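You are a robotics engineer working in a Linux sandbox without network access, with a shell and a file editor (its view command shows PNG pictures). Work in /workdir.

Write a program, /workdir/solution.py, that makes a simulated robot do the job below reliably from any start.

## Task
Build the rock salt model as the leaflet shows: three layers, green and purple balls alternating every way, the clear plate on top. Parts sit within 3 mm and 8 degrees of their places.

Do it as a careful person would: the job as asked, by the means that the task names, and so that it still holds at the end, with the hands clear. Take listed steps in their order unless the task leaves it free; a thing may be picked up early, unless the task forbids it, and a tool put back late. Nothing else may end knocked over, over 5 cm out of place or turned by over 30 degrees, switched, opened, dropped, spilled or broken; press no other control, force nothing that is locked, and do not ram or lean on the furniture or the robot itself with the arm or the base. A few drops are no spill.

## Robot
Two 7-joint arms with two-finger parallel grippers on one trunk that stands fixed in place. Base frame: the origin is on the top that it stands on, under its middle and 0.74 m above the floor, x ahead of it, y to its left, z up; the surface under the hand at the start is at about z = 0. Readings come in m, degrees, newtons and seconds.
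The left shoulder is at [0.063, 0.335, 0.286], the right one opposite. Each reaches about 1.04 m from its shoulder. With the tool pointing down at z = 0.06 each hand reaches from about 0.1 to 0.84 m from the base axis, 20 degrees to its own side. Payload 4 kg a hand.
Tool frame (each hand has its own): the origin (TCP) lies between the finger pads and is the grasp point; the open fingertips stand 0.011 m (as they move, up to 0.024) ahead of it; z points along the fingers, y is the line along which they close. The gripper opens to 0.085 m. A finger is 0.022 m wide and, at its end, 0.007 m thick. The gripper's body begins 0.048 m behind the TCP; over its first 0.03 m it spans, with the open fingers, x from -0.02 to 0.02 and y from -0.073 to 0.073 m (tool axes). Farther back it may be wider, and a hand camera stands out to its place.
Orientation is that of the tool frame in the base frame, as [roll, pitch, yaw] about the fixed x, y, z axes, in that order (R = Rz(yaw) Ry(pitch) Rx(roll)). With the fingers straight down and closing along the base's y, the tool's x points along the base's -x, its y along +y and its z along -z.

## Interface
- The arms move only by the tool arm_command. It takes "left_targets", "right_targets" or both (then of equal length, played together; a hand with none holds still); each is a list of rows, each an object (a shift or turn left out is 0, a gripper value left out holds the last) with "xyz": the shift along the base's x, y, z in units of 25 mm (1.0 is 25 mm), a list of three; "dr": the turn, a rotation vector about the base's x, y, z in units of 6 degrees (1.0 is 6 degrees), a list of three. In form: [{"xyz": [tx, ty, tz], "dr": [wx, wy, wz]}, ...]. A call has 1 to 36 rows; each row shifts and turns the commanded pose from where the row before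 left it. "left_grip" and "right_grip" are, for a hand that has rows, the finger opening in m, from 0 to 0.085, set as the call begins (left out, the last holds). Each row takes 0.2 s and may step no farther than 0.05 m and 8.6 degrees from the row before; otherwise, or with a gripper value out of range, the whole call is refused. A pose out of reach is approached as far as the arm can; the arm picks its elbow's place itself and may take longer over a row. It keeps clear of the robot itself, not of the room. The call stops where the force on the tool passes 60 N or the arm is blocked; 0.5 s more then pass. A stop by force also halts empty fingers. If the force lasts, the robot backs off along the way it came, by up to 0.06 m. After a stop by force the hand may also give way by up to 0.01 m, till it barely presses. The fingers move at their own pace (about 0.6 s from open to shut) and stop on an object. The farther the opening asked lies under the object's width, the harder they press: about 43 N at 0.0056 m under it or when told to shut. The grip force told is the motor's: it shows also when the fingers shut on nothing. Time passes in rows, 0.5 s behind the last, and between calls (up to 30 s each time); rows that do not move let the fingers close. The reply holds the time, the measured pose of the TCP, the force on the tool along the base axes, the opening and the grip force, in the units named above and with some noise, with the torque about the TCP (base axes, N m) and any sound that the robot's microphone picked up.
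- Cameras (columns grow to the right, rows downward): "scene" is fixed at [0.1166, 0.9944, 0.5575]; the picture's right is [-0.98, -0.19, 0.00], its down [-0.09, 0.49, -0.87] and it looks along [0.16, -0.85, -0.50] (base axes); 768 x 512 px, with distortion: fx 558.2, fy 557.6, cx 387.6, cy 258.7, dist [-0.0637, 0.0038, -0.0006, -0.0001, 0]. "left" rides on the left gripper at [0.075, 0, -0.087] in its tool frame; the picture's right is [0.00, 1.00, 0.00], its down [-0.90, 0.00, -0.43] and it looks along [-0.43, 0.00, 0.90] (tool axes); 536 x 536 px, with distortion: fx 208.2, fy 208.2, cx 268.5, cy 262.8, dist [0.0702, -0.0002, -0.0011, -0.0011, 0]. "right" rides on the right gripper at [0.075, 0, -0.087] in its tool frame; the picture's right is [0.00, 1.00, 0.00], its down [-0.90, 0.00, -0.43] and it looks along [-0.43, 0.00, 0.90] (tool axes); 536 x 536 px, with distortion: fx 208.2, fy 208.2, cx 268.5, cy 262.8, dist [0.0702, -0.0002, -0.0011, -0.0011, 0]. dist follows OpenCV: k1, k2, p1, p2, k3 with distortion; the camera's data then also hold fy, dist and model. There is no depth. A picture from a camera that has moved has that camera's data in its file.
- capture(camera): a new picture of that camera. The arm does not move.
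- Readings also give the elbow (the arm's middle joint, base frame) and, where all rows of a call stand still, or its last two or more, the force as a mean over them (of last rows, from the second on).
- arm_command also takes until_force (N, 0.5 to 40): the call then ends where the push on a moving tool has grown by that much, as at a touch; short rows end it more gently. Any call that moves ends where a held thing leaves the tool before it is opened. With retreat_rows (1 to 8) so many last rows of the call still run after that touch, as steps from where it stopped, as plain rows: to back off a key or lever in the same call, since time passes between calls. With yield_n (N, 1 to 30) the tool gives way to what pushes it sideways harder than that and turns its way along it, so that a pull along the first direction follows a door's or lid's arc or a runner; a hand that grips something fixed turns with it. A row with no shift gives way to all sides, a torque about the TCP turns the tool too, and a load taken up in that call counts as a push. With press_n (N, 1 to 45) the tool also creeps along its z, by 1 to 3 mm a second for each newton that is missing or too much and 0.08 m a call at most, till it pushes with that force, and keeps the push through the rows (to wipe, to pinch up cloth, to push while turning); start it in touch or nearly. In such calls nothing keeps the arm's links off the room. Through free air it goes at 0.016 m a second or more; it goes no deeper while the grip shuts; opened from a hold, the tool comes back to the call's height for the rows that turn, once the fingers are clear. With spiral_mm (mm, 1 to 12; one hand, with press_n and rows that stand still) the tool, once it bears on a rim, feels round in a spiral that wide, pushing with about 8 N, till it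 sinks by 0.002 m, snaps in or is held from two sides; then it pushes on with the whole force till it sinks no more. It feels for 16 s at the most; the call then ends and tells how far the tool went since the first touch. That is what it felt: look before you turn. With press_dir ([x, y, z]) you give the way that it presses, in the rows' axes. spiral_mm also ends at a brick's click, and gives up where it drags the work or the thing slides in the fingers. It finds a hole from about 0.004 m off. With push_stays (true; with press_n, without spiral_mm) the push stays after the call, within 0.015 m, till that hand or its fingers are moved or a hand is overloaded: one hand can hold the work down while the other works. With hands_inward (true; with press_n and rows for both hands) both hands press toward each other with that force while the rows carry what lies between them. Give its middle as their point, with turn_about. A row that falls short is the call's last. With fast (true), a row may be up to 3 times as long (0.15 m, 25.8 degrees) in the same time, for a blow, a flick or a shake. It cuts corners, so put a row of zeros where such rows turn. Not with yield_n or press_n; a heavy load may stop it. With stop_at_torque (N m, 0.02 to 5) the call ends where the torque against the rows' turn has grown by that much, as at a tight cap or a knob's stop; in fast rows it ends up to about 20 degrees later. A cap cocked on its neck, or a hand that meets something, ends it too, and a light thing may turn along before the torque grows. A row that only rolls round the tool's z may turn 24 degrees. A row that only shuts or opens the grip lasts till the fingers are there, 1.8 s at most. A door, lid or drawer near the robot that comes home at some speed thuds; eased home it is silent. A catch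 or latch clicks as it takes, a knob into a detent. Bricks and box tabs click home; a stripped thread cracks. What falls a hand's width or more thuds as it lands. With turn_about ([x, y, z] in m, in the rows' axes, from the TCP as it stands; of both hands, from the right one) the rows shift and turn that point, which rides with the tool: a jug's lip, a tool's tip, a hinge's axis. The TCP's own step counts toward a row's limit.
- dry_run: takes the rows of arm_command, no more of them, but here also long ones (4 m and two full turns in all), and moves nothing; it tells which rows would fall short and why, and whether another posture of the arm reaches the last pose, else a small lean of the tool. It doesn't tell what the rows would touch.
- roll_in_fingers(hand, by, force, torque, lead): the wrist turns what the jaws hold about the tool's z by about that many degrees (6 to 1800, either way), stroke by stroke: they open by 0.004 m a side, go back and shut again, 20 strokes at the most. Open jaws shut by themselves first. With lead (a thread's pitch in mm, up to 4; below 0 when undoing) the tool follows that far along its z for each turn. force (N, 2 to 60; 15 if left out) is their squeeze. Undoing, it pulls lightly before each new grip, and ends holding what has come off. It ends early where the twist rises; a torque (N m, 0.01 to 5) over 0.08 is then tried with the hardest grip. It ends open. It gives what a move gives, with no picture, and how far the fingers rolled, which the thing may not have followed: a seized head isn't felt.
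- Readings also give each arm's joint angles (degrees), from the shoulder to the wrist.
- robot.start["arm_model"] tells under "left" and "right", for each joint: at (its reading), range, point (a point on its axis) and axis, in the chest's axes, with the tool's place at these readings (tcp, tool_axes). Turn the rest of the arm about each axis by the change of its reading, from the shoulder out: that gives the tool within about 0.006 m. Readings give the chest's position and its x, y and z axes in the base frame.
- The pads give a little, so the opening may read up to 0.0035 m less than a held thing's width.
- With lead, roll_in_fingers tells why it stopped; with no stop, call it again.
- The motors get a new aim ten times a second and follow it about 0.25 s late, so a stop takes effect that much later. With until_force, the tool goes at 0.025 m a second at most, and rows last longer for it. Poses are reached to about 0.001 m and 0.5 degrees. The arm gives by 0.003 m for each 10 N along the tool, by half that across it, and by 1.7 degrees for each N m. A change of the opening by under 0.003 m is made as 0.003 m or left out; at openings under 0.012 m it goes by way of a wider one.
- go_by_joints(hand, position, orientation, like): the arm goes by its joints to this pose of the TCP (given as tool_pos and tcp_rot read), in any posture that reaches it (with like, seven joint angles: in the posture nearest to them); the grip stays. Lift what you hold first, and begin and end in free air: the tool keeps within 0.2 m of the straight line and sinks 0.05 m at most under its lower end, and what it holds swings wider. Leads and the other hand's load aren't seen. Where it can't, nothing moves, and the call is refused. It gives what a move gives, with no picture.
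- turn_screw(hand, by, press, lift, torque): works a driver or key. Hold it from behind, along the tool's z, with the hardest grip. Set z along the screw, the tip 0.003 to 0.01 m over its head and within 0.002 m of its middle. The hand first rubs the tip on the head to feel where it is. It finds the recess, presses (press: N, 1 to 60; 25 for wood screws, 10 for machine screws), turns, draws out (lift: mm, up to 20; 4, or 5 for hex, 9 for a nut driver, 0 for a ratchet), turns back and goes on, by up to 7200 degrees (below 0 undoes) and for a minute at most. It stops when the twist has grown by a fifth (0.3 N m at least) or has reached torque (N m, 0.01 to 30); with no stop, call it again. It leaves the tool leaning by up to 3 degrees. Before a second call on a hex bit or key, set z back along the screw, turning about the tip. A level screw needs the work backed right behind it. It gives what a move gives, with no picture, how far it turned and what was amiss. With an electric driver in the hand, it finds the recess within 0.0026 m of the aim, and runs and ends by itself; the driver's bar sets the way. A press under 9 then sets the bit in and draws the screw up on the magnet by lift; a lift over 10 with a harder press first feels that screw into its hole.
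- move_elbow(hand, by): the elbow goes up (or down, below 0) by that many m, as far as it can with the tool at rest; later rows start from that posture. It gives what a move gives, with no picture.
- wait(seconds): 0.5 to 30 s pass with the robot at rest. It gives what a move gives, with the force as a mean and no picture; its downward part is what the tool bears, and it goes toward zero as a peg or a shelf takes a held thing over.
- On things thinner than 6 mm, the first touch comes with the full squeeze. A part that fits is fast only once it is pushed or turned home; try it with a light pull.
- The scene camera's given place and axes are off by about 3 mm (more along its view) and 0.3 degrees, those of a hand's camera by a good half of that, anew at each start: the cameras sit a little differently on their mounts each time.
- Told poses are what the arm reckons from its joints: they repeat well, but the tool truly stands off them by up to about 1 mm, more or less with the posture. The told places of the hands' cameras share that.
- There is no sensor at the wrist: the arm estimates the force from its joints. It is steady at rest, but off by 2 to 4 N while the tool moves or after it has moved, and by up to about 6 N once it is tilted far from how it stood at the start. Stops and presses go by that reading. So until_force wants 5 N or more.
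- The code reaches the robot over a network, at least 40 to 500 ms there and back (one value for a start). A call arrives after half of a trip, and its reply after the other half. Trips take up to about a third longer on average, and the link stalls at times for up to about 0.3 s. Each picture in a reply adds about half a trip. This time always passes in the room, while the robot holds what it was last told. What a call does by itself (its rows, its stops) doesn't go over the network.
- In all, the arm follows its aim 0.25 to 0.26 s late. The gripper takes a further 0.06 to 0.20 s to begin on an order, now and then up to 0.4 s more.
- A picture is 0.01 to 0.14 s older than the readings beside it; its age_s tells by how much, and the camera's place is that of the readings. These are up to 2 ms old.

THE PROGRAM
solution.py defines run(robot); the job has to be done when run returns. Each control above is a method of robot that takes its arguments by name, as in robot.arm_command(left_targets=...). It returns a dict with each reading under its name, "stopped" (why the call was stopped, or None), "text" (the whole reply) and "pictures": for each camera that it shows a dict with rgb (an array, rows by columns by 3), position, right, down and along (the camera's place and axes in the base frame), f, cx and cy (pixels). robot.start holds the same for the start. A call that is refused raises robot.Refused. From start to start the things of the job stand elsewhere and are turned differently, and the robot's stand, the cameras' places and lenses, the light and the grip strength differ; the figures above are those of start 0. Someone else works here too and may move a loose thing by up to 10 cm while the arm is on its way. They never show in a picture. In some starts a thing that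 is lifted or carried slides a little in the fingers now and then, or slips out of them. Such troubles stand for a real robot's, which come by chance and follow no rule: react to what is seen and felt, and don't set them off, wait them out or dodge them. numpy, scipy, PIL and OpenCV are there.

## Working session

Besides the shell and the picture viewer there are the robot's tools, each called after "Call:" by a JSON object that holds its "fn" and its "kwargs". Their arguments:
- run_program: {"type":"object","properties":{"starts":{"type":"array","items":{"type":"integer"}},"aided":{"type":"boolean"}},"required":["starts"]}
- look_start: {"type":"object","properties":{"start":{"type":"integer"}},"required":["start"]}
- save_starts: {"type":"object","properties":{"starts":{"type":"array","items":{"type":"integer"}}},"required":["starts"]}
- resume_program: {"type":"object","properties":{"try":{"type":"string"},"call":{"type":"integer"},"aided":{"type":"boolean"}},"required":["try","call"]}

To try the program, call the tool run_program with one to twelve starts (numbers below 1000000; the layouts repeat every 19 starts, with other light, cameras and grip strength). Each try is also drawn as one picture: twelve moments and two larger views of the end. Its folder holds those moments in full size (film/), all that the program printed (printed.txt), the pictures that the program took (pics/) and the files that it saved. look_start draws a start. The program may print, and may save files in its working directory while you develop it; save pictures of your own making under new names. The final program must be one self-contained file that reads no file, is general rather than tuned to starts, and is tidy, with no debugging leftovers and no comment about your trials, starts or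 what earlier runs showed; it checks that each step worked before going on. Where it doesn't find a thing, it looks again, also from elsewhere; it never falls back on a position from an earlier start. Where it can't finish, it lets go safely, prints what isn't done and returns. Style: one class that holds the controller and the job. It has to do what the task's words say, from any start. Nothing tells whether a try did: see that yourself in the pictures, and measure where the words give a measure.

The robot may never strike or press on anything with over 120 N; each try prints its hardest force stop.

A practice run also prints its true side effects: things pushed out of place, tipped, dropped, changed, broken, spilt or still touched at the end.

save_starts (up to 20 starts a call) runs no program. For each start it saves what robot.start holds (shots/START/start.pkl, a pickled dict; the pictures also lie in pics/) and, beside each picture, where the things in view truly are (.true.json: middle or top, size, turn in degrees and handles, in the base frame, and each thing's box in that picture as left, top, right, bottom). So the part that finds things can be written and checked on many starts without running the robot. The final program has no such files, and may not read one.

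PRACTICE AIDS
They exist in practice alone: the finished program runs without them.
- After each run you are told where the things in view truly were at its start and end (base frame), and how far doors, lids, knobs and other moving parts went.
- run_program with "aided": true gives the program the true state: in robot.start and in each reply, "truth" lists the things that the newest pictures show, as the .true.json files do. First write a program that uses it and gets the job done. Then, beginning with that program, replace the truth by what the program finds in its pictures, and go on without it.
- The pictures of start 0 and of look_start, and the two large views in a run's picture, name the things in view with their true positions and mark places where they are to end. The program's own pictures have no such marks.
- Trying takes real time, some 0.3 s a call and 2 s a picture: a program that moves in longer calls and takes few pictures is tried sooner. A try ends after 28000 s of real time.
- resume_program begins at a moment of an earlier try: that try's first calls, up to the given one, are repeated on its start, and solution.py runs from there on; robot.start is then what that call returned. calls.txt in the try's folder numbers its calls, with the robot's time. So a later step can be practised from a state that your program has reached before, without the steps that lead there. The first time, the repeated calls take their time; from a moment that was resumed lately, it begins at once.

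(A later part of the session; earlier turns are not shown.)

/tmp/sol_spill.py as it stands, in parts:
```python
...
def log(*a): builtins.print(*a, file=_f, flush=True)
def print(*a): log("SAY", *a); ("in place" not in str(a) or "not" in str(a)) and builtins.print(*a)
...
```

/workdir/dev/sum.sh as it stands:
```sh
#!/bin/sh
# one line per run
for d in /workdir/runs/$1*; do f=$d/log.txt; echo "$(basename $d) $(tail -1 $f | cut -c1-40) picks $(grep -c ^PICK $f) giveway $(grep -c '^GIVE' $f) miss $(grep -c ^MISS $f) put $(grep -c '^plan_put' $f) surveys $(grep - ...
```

Call:
{"fn": "run_program", "kwargs": {"starts": [63,64,65,66,67,68,69,70], "aided": true}}

```text
start 63: the program ran to its end; ended at 1284 s after 639 calls; force stops 0; side effects: none; picture: runs/016_start63/film.png
truly, at the start (base frame, m): lattice base middle [0.271, 0.167, 0.083], turned 131.0 degrees; green chloride ball middle [0.196, -0.064, 0.022], turned 1.0 degrees; purple sodium ball middle [0.216, -0.266, 0.022], turned -93.0 degrees; green chloride ball middle [0.249, 0.03, 0.034], turned -179.0 degrees; purple sodium ball middle [0.396, 0.028, 0.022], turned -177.0 degrees; purple sodium ball middle [0.408, 0.319, 0.022], turned -75.0 degrees; green chloride ball middle [0.379, -0.073, 0.022], turned -107.0 degrees; purple sodium ball middle [0.379, 0.488, 0.022], turned -158.0 degrees; green chloride ball middle [0.4, 0.083, 0.022], turned 11.0 degrees; green chloride ball middle [0.277, 0.522, 0.022], turned 14.0 degrees; purple sodium ball middle [0.296, 0.415, 0.034], turned -19.0 degrees; green chloride ball middle [0.408, 0.24, 0.022], turned -154.0 degrees; purple sodium ball middle [0.422, 0.361, 0.022], turned 132.0 degrees; top plate middle [0.253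, -0.193, 0.014], turned 10.0 degrees; peg board middle [0.293, -0.043, 0.014], turned -91.0 degrees; leaflet middle [0.562, 0.264, 0.133], turned -91.0 degrees
truly, at the end (base frame, m): lattice base middle [0.271, 0.167, 0.083], turned 131.0 degrees; green chloride ball middle [0.268, 0.136, 0.086], turned -152.0 degrees; purple sodium ball middle [0.301, 0.165, 0.086], turned -160.0 degrees; green chloride ball middle [0.273, 0.197, 0.086], turned -3.0 degrees; purple sodium ball middle [0.269, 0.136, 0.13], turned 102.0 degrees; purple sodium ball middle [0.272, 0.198, 0.042], turned 101.0 degrees; green chloride ball middle [0.301, 0.165, 0.042], turned -134.0 degrees; purple sodium ball middle [0.273, 0.199, 0.13], turned 162.0 degrees; green chloride ball middle [0.239, 0.168, 0.042], turned -100.0 degrees; green chloride ball middle [0.302, 0.165, 0.13], turned -64.0 degrees; purple sodium ball middle [0.239, 0.169, 0.086], turned 154.0 degrees; green chloride ball middle [0.239, 0.169, 0.13], turned -58.0 degrees; purple sodium ball middle [0.269, 0.136, 0.042], turned 21.0 degrees; top plate middle [0.271, 0.167, 0.165], turned -139.0 degrees; collection rack middle [0.355, -0.755, 0.042], turned -90.0 degrees; peg board middle [0.234, 0.387, 0.014], turned -117.0 degrees
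The model is built.

start 64: the program ran to its end; ended at 2570 s after 993 calls; force stops 7, the hardest at 64 N; side effects: chloride on the floor; picture: runs/016_start64/film.png
truly, at the start (base frame, m): lattice base middle [0.255, 0.18, 0.083], turned -90.0 degrees; green chloride ball middle [0.346, -0.082, 0.022], turned 82.0 degrees; purple sodium ball middle [0.164, 0.118, 0.022], turned -167.0 degrees; green chloride ball middle [0.149, 0.169, 0.022], turned 73.0 degrees; purple sodium ball middle [0.201, -0.27, 0.022], turned -59.0 degrees; purple sodium ball middle [0.146, 0.284, 0.022], turned 108.0 degrees; green chloride ball middle [0.338, -0.186, 0.022], turned -22.0 degrees; purple sodium ball middle [0.215, 0.283, 0.022], turned 8.0 degrees; green chloride ball middle [0.356, 0.142, 0.022], turned -165.0 degrees; green chloride ball middle [0.223, 0.434, 0.034], turned -49.0 degrees; purple sodium ball middle [0.166, 0.525, 0.022], turned -12.0 degrees; green chloride ball middle [0.361, 0.436, 0.022], turned -110.0 degrees; purple sodium ball middle [0.275, 0.527, 0.022], turned -54.0 degrees; top plate middle [0.121, 0.022, 0.014], turned 102.0 degrees; leaflet middle [0.546, 0.055, 0.133], turned -99.0 degrees; peg board middle [0.283, 0.005, 0.014], turned -95.0 degrees
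truly, at the end (base frame, m): lattice base middle [0.255, 0.181, 0.083], turned -90.0 degrees; green chloride ball middle [0.277, 0.203, 0.086], turned -147.0 degrees; purple sodium ball middle [0.276, 0.203, 0.042], turned -110.0 degrees; green chloride ball middle [0.277, 0.159, 0.042], turned 72.0 degrees; purple sodium ball middle [0.277, 0.159, 0.086], turned -153.0 degrees; purple sodium ball middle [0.233, 0.158, 0.13], turned 98.0 degrees; green chloride ball middle [0.232, 0.203, 0.042], turned -120.0 degrees; purple sodium ball middle [0.233, 0.159, 0.042], turned -157.0 degrees; green chloride ball middle [0.277, 0.159, 0.13], turned 121.0 degrees; purple sodium ball middle [0.277, 0.203, 0.13], turned 17.0 degrees; green chloride ball middle [0.232, 0.159, 0.086], turned 125.0 degrees; purple sodium ball middle [0.233, 0.203, 0.086], turned -74.0 degrees; top plate middle [0.121, 0.022, 0.014], turned 102.0 degrees; collection rack middle [0.305, -0.755, 0.042], turned -90.0 degrees; peg board middle [0.259, 0.407, 0.014], turned -92.0 degrees; manifold lid middle [0.195, -0.755, 0.016], turned -90.0 degrees
green: not held
green: not held
purple: not held
Not done: 11 of the 12 balls are on the rods, and the top plate is not.

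start 65: the program ran to its end; ended at 1389 s after 652 calls; force stops 0; side effects: none; picture: runs/016_start65/film.png
truly, at the start (base frame, m): lattice base middle [0.282, 0.086, 0.083], turned 170.0 degrees; green chloride ball middle [0.273, -0.2, 0.034], turned -90.0 degrees; purple sodium ball middle [0.404, 0.02, 0.022], turned 47.0 degrees; green chloride ball middle [0.399, -0.07, 0.022], turned -3.0 degrees; purple sodium ball middle [0.191, -0.335, 0.022], turned -94.0 degrees; purple sodium ball middle [0.216, -0.168, 0.022], turned -93.0 degrees; green chloride ball middle [0.168, 0.113, 0.022], turned 49.0 degrees; purple sodium ball middle [0.402, 0.398, 0.022], turned -39.0 degrees; green chloride ball middle [0.374, 0.315, 0.022], turned -5.0 degrees; green chloride ball middle [0.247, 0.433, 0.022], turned -122.0 degrees; purple sodium ball middle [0.2, -0.041, 0.022], turned 24.0 degrees; green chloride ball middle [0.179, 0.387, 0.022], turned 18.0 degrees; purple sodium ball middle [0.196, 0.323, 0.022], turned -142.0 degrees; top plate middle [0.278, -0.377, 0.014], turned 23.0 degrees; leaflet middle [0.586, 0.079, 0.133], turned -74.0 degrees; peg board middle [0.301, -0.12, 0.014], turned -88.0 degrees
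truly, at the end (base frame, m): lattice base middle [0.282, 0.086, 0.083], turned 170.0 degrees; green chloride ball middle [0.256, 0.068, 0.042], turned -174.0 degrees; purple sodium ball middle [0.299, 0.06, 0.042], turned 39.0 degrees; green chloride ball middle [0.307, 0.104, 0.042], turned -36.0 degrees; purple sodium ball middle [0.257, 0.068, 0.086], turned 97.0 degrees; purple sodium ball middle [0.264, 0.112, 0.042], turned 180.0 degrees; green chloride ball middle [0.256, 0.068, 0.13], turned -110.0 degrees; purple sodium ball middle [0.307, 0.103, 0.086], turned -77.0 degrees; green chloride ball middle [0.3, 0.06, 0.086], turned -71.0 degrees; green chloride ball middle [0.308, 0.103, 0.13], turned 110.0 degrees; purple sodium ball middle [0.264, 0.111, 0.13], turned -109.0 degrees; green chloride ball middle [0.264, 0.111, 0.086], turned 120.0 degrees; purple sodium ball middle [0.3, 0.06, 0.13], turned 140.0 degrees; top plate middle [0.282, 0.085, 0.165], turned -10.0 degrees; collection rack middle [0.355, -0.855, 0.042], turned -90.0 degrees; peg board middle [0.295, 0.29, 0.014], turned -90.0 degrees
green: not held
The model is built.

start 66: the program ran to its end; ended at 2591 s after 1539 calls; force stops 0; side effects: none; picture: runs/016_start66/film.png
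truly, at the start (base frame, m): lattice base middle [0.406, 0.033, 0.083], turned 2.0 degrees; green chloride ball middle [0.28, -0.086, 0.022], turned 52.0 degrees; purple sodium ball middle [0.221, -0.015, 0.022], turned -100.0 degrees; green chloride ball middle [0.462, -0.236, 0.022], turned 112.0 degrees; purple sodium ball middle [0.376, -0.134, 0.034], turned 139.0 degrees; purple sodium ball middle [0.427, -0.099, 0.022], turned -43.0 degrees; green chloride ball middle [0.266, -0.169, 0.022], turned 7.0 degrees; purple sodium ball middle [0.25, 0.063, 0.022], turned 110.0 degrees; green chloride ball middle [0.227, 0.147, 0.022], turned 50.0 degrees; green chloride ball middle [0.449, 0.235, 0.022], turned 63.0 degrees; purple sodium ball middle [0.335, 0.147, 0.022], turned 61.0 degrees; green chloride ball middle [0.264, 0.34, 0.022], turned -169.0 degrees; purple sodium ball middle [0.269, 0.285, 0.022], turned -13.0 degrees; top plate middle [0.398, -0.364, 0.014], turned 49.0 degrees; peg board middle [0.345, -0.18, 0.014], turned -90.0 degrees; peg board middle [0.345, 0.24, 0.014], turned -90.0 degrees
truly, at the end (base frame, m): lattice base middle [0.4, 0.025, 0.083], turned 7.0 degrees; green chloride ball middle [0.376, 0.044, 0.086], turned -17.0 degrees; purple sodium ball middle [0.381, 0.001, 0.042], turned 69.0 degrees; green chloride ball middle [0.289, 0.029, 0.016], turned -85.0 degrees; purple sodium ball middle [0.419, 0.049, 0.086], turned 108.0 degrees; purple sodium ball middle [0.424, 0.006, 0.042], turned 116.0 degrees; green chloride ball middle [0.425, 0.006, 0.086], turned -50.0 degrees; purple sodium ball middle [0.376, 0.044, 0.042], turned -147.0 degrees; green chloride ball middle [0.419, 0.049, 0.042], turned 153.0 degrees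; green chloride ball middle [0.459, 0.285, 0.016], turned -48.0 degrees; purple sodium ball middle [0.328, 0.45, 0.022], turned 136.0 degrees; green chloride ball middle [0.381, 0.0, 0.086], turned 50.0 degrees; purple sodium ball middle [0.381, 0.0, 0.13], turned 58.0 degrees; top plate middle [0.398, -0.364, 0.014], turned 49.0 degrees
purple: not seen in place
purple: not seen in place
purple: not held
purple: not held
Not done: 7 of the 12 balls are on the rods, and the top plate is not.

start 67: the program ran to its end; ended at 1538 s after 669 calls; force stops 0; side effects: none; picture: runs/016_start67/film.png
truly, at the start (base frame, m): lattice base middle [0.335, 0.063, 0.083], turned 89.0 degrees; purple sodium ball middle [0.122, 0.057, 0.022], turned 173.0 degrees; green chloride ball middle [0.296, -0.352, 0.022], turned -91.0 degrees; purple sodium ball middle [0.334, 0.181, 0.022], turned -109.0 degrees; purple sodium ball middle [0.162, -0.36, 0.022], turned 80.0 degrees; green chloride ball middle [0.333, -0.119, 0.022], turned -88.0 degrees; purple sodium ball middle [0.212, 0.436, 0.022], turned 79.0 degrees; green chloride ball middle [0.373, -0.064, 0.022], turned -136.0 degrees; green chloride ball middle [0.165, 0.386, 0.022], turned -8.0 degrees; purple sodium ball middle [0.141, 0.21, 0.022], turned -102.0 degrees; green chloride ball middle [0.321, 0.227, 0.022], turned 7.0 degrees; purple sodium ball middle [0.156, 0.136, 0.022], turned -106.0 degrees; top plate middle [0.053, -0.188, 0.014], turned -100.0 degrees; leaflet middle [0.554, 0.131, 0.133], turned -91.0 degrees; peg board middle [0.245, -0.13, 0.014], turned -90.0 degrees; peg board middle [0.245, 0.29, 0.014], turned -90.0 degrees
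truly, at the end (base frame, m): lattice base middle [0.335, 0.063, 0.083], turned 89.0 degrees; green chloride ball middle [0.313, 0.085, 0.13], turned 115.0 degrees; purple sodium ball middle [0.312, 0.042, 0.042], turned -20.0 degrees; green chloride ball middle [0.312, 0.041, 0.086], turned 88.0 degrees; purple sodium ball middle [0.357, 0.085, 0.042], turned 16.0 degrees; purple sodium ball middle [0.313, 0.086, 0.086], turned -115.0 degrees; green chloride ball middle [0.313, 0.086, 0.042], turned -101.0 degrees; purple sodium ball middle [0.356, 0.041, 0.086], turned -35.0 degrees; green chloride ball middle [0.356, 0.041, 0.042], turned 101.0 degrees; green chloride ball middle [0.357, 0.041, 0.13], turned -91.0 degrees; purple sodium ball middle [0.312, 0.042, 0.13], turned -163.0 degrees; green chloride ball middle [0.357, 0.085, 0.086], turned 56.0 degrees; purple sodium ball middle [0.357, 0.086, 0.13], turned 132.0 degrees; top plate middle [0.335, 0.064, 0.165], turned 179.0 degrees; collection rack middle [0.305, -0.855, 0.042], turned -90.0 degrees
The model is built.

start 68: the program ran to its end; ended at 2486 s after 974 calls; force stops 0; side effects: none; picture: runs/016_start68/film.png
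truly, at the start (base frame, m): lattice base middle [0.333, 0.166, 0.083], turned -88.0 degrees; green chloride ball middle [0.469, 0.06, 0.022], turned 128.0 degrees; purple sodium ball middle [0.28, -0.247, 0.022], turned 42.0 degrees; green chloride ball middle [0.351, -0.259, 0.022], turned -168.0 degrees; purple sodium ball middle [0.451, -0.039, 0.022], turned -21.0 degrees; purple sodium ball middle [0.355, -0.026, 0.034], turned 26.0 degrees; green chloride ball middle [0.408, -0.146, 0.022], turned 92.0 degrees; purple sodium ball middle [0.443, 0.29, 0.022], turned 13.0 degrees; green chloride ball middle [0.317, 0.441, 0.022], turned 135.0 degrees; green chloride ball middle [0.217, 0.139, 0.022], turned 45.0 degrees; purple sodium ball middle [0.346, 0.349, 0.034], turned -74.0 degrees; green chloride ball middle [0.267, 0.291, 0.022], turned -60.0 degrees; purple sodium ball middle [0.267, 0.342, 0.022], turned -132.0 degrees; peg board middle [0.351, -0.046, 0.014], turned -101.0 degrees; peg board middle [0.345, 0.34, 0.014], turned -90.0 degrees; leaflet middle [0.655, 0.182, 0.133], turned -87.0 degrees
truly, at the end (base frame, m): lattice base middle [0.333, 0.166, 0.083], turned -88.0 degrees; green chloride ball middle [0.31, 0.186, 0.13], turned -29.0 degrees; purple sodium ball middle [0.312, 0.143, 0.042], turned -141.0 degrees; green chloride ball middle [0.356, 0.144, 0.13], turned 153.0 degrees; purple sodium ball middle [0.354, 0.189, 0.13], turned -88.0 degrees; purple sodium ball middle [0.354, 0.188, 0.042], turned 14.0 degrees; green chloride ball middle [0.356, 0.144, 0.042], turned 112.0 degrees; purple sodium ball middle [0.31, 0.187, 0.086], turned 32.0 degrees; green chloride ball middle [0.311, 0.143, 0.086], turned -88.0 degrees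; green chloride ball middle [0.31, 0.187, 0.042], turned -118.0 degrees; purple sodium ball middle [0.356, 0.144, 0.086], turned -130.0 degrees; green chloride ball middle [0.353, 0.189, 0.086], turned 2.0 degrees; purple sodium ball middle [0.311, 0.143, 0.13], turned 33.0 degrees; top plate middle [0.333, 0.166, 0.165], turned -88.0 degrees; collection rack middle [0.405, -0.805, 0.042], turned -90.0 degrees; peg board middle [0.345, 0.34, 0.014], turned -90.0 degrees
green: not held
purple: not held
purple: not held
green: not held
purple: not held
The model is built.

start 69: the program ran to its end; ended at 1282 s after 621 calls; force stops 0; side effects: none; picture: runs/016_start69/film.png
truly, at the start (base frame, m): lattice base middle [0.456, 0.029, 0.083], turned -114.0 degrees; green chloride ball middle [0.46, 0.212, 0.022], turned 133.0 degrees; purple sodium ball middle [0.232, -0.176, 0.022], turned 179.0 degrees; green chloride ball middle [0.258, -0.229, 0.022], turned 93.0 degrees; purple sodium ball middle [0.426, -0.233, 0.022], turned -107.0 degrees; purple sodium ball middle [0.408, -0.156, 0.022], turned -87.0 degrees; green chloride ball middle [0.325, -0.14, 0.034], turned 20.0 degrees; purple sodium ball middle [0.299, 0.378, 0.022], turned 17.0 degrees; green chloride ball middle [0.289, 0.146, 0.022], turned -171.0 degrees; green chloride ball middle [0.237, 0.143, 0.022], turned 93.0 degrees; purple sodium ball middle [0.23, 0.012, 0.022], turned -178.0 degrees; green chloride ball middle [0.245, 0.351, 0.022], turned 35.0 degrees; purple sodium ball middle [0.223, 0.101, 0.022], turned 87.0 degrees; top plate middle [0.205, -0.327, 0.014], turned -133.0 degrees; peg board middle [0.345, -0.18, 0.014], turned -90.0 degrees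; peg board middle [0.342, 0.249, 0.014], turned -87.0 degrees
truly, at the end (base frame, m): lattice base middle [0.456, 0.029, 0.083], turned -114.0 degrees; green chloride ball middle [0.445, 0.058, 0.042], turned 161.0 degrees; purple sodium ball middle [0.427, 0.018, 0.13], turned 51.0 degrees; green chloride ball middle [0.444, 0.058, 0.13], turned 146.0 degrees; purple sodium ball middle [0.484, 0.04, 0.042], turned 85.0 degrees; purple sodium ball middle [0.467, 0.0, 0.086], turned 123.0 degrees; green chloride ball middle [0.468, 0.0, 0.042], turned -118.0 degrees; purple sodium ball middle [0.445, 0.058, 0.086], turned 137.0 degrees; green chloride ball middle [0.427, 0.018, 0.086], turned 174.0 degrees; green chloride ball middle [0.485, 0.041, 0.086], turned 178.0 degrees; purple sodium ball middle [0.426, 0.018, 0.042], turned -61.0 degrees; green chloride ball middle [0.468, 0.0, 0.13], turned -56.0 degrees; top plate middle [0.456, 0.029, 0.165], turned -24.0 degrees
The model is built.

start 70: the program ran to its end; ended at 1567 s after 701 calls; force stops 0; side effects: none; picture: runs/016_start70/film.png
truly, at the start (base frame, m): lattice base middle [0.287, 0.008, 0.083], turned 84.0 degrees; purple sodium ball middle [0.398, -0.073, 0.022], turned -172.0 degrees; green chloride ball middle [0.389, -0.15, 0.016], turned 87.0 degrees; purple sodium ball middle [0.371, -0.288, 0.022], turned -12.0 degrees; purple sodium ball middle [0.243, -0.335, 0.022], turned 165.0 degrees; green chloride ball middle [0.283, -0.11, 0.022], turned -30.0 degrees; purple sodium ball middle [0.171, 0.139, 0.022], turned 14.0 degrees; green chloride ball middle [0.388, 0.135, 0.022], turned -132.0 degrees; green chloride ball middle [0.222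, 0.202, 0.022], turned 97.0 degrees; purple sodium ball middle [0.386, 0.076, 0.022], turned -10.0 degrees; green chloride ball middle [0.375, 0.279, 0.022], turned 9.0 degrees; purple sodium ball middle [0.218, 0.149, 0.022], turned -91.0 degrees; top plate middle [0.416, -0.384, 0.014], turned 174.0 degrees; leaflet middle [0.625, -0.1, 0.133], turned -93.0 degrees; peg board middle [0.295, 0.19, 0.014], turned -90.0 degrees; peg board middle [0.295, -0.24, 0.014], turned -84.0 degrees
truly, at the end (base frame, m): lattice base middle [0.287, 0.008, 0.083], turned 84.0 degrees; green chloride ball middle [0.306, -0.016, 0.13], turned -16.0 degrees; purple sodium ball middle [0.263, -0.011, 0.042], turned 0.0 degrees; green chloride ball middle [0.267, 0.032, 0.13], turned -35.0 degrees; purple sodium ball middle [0.311, 0.029, 0.13], turned 145.0 degrees; purple sodium ball middle [0.307, -0.016, 0.086], turned 69.0 degrees; green chloride ball middle [0.306, -0.016, 0.042], turned 57.0 degrees; purple sodium ball middle [0.263, -0.012, 0.13], turned 145.0 degrees; green chloride ball middle [0.267, 0.032, 0.042], turned 55.0 degrees; green chloride ball middle [0.311, 0.028, 0.086], turned 141.0 degrees; purple sodium ball middle [0.311, 0.028, 0.042], turned 64.0 degrees; green chloride ball middle [0.263, -0.011, 0.086], turned 174.0 degrees; purple sodium ball middle [0.267, 0.033, 0.086], turned 55.0 degrees; top plate middle [0.287, 0.009, 0.165], turned -95.0 degrees
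The model is built.
```

```bash
cd /workdir; dev/sum.sh 016; cat > dev/odd.py <<'E'
# the picks that were not plain sailing, compactly
import sys,re
L=[(i+1,l.rstrip()) for i,l in enumerate(open('/workdir/runs/%s/log.txt'%sys.argv[1]))]
lo,hi=(int(sys.argv[2]),int(sys.argv[3])) if len(sys.argv)>2 else (0,1e9)
L=[(i,l) for i,l in L if lo<=i<=hi and re.match(r'SPILL|PICK|GIVE|MISS|SAY|hold|RECOUNT|plan_put|UNWIND|.*FAIL',l)]
out=[];blk=[]
for i,l in L+[(0,'PICK')]:
    if l.startswith('PICK'):
        if not(any('in place' in x and 'not' not in x for _,x in blk) and len(blk)<=4): out+=blk
        blk=[]
    blk.append((i,l))
last=''
for i,l in out:
    l=re.sub(r'kind=|centre=|part=|hand=|pose=|rough=False|cost=| de \S+|stopped in row \d+|F \[.*?\]|\((left|right) hand\):|; the commanded.*| t\d+','',l); l=re.sub(r'(\d\.\d\d\d)\d',r'\1',l).replace('0.000','0').replace('the force on the tool changed by as much as was asked','touch')
    if l.startswith('plan_put') and last.startswith('plan_put'): continue
    last=l; print(i,re.sub(' +',' ',l)[:190])
E
python dev/odd.py 016_start64 | wc -l; grep -n 'FAIL' runs/016_start64/log.txt | sed 's/.*FAIL//; s/row [0-9]*//' | cut -c1-110 | sort | uniq -c; grep -n 'passed\|60 N' runs/016_start64/log.txt | cut -c1-60
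```

```text
016_start63 END calls 639 pics 179 cpu 122 picks 30 giveway 4 miss 0 put 10 surveys 5 unseen 0 nobase 11 lost 0 minshow 0.55
016_start64 END calls 993 pics 286 cpu 255 picks 39 giveway 6 miss 0 put 24 surveys 14 unseen 1 nobase 20 lost 3 minshow 0.58
016_start65 END calls 652 pics 182 cpu 148 picks 28 giveway 1 miss 0 put 16 surveys 5 unseen 0 nobase 17 lost 1 minshow 0.54
016_start66 END calls 1539 pics 340 cpu 186 picks 36 giveway 1 miss 108 put 42 surveys 7 unseen 0 nobase 11 lost 2 minshow -0.86
016_start67 END calls 669 pics 182 cpu 146 picks 27 giveway 0 miss 0 put 18 surveys 5 unseen 0 nobase 14 lost 0 minshow 0.41
016_start68 END calls 974 pics 284 cpu 293 picks 41 giveway 6 miss 0 put 20 surveys 12 unseen 0 nobase 14 lost 5 minshow 0.49
016_start69 END calls 621 pics 175 cpu 146 picks 26 giveway 1 miss 0 put 12 surveys 5 unseen 0 nobase 9 lost 0 minshow 0.55
016_start70 END calls 701 pics 193 cpu 188 picks 34 giveway 3 miss 0 put 18 surveys 5 unseen 1 nobase 11 lost 0 minshow 0.49
95
      1  ['right hand out of reach, approached as far as the arm can:  (row 8: the arm would meet the other arm; short
      4  stopped in  (left hand): the force on the tool changed by as much as was asked; the commanded pose now lies o
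      1  stopped in  (left hand): the force on the tool passed its limit at 60 N (the readings are from after the stop
      3  stopped in  (left hand): the held thing left the tool; the commanded pose is now the measured one
      4  stopped in  (right hand): the force on the tool passed its limit at 60 N (the readings are from after the sto
      1  stopped in  (right hand): the force on the tool passed its limit at 63 N (the readings are from after the sto
      1  stopped in  (right hand): the force on the tool passed its limit at 64 N (the readings are from after the sto
774:  #523 t1279 r m 12 [0.6417 -0.3095 0.2300 45.1 -10.0 0.
776:  #525 t1282 r m 5 [0.6417 -0.3095 0.2300 45.1 -10.0 0.0
778:  #527 t1286 r m 7 [0.6417 -0.3095 0.2300 45.1 -10.0 0.0
783:  #530 t1293 r m 3 [0.6417 -0.3095 0.2300 45.1 -10.0 0.0
785:  #532 t1296 r m 5 [0.6417 -0.3095 0.2300 45.1 -10.0 0.0
787:  #534 t1300 r m 7 [0.6417 -0.3095 0.2300 45.1 -10.0 0.0
1147:  #777 t1908 l m 60 [0.2600 0.5400 0.3300 170.0 0.0000 
```

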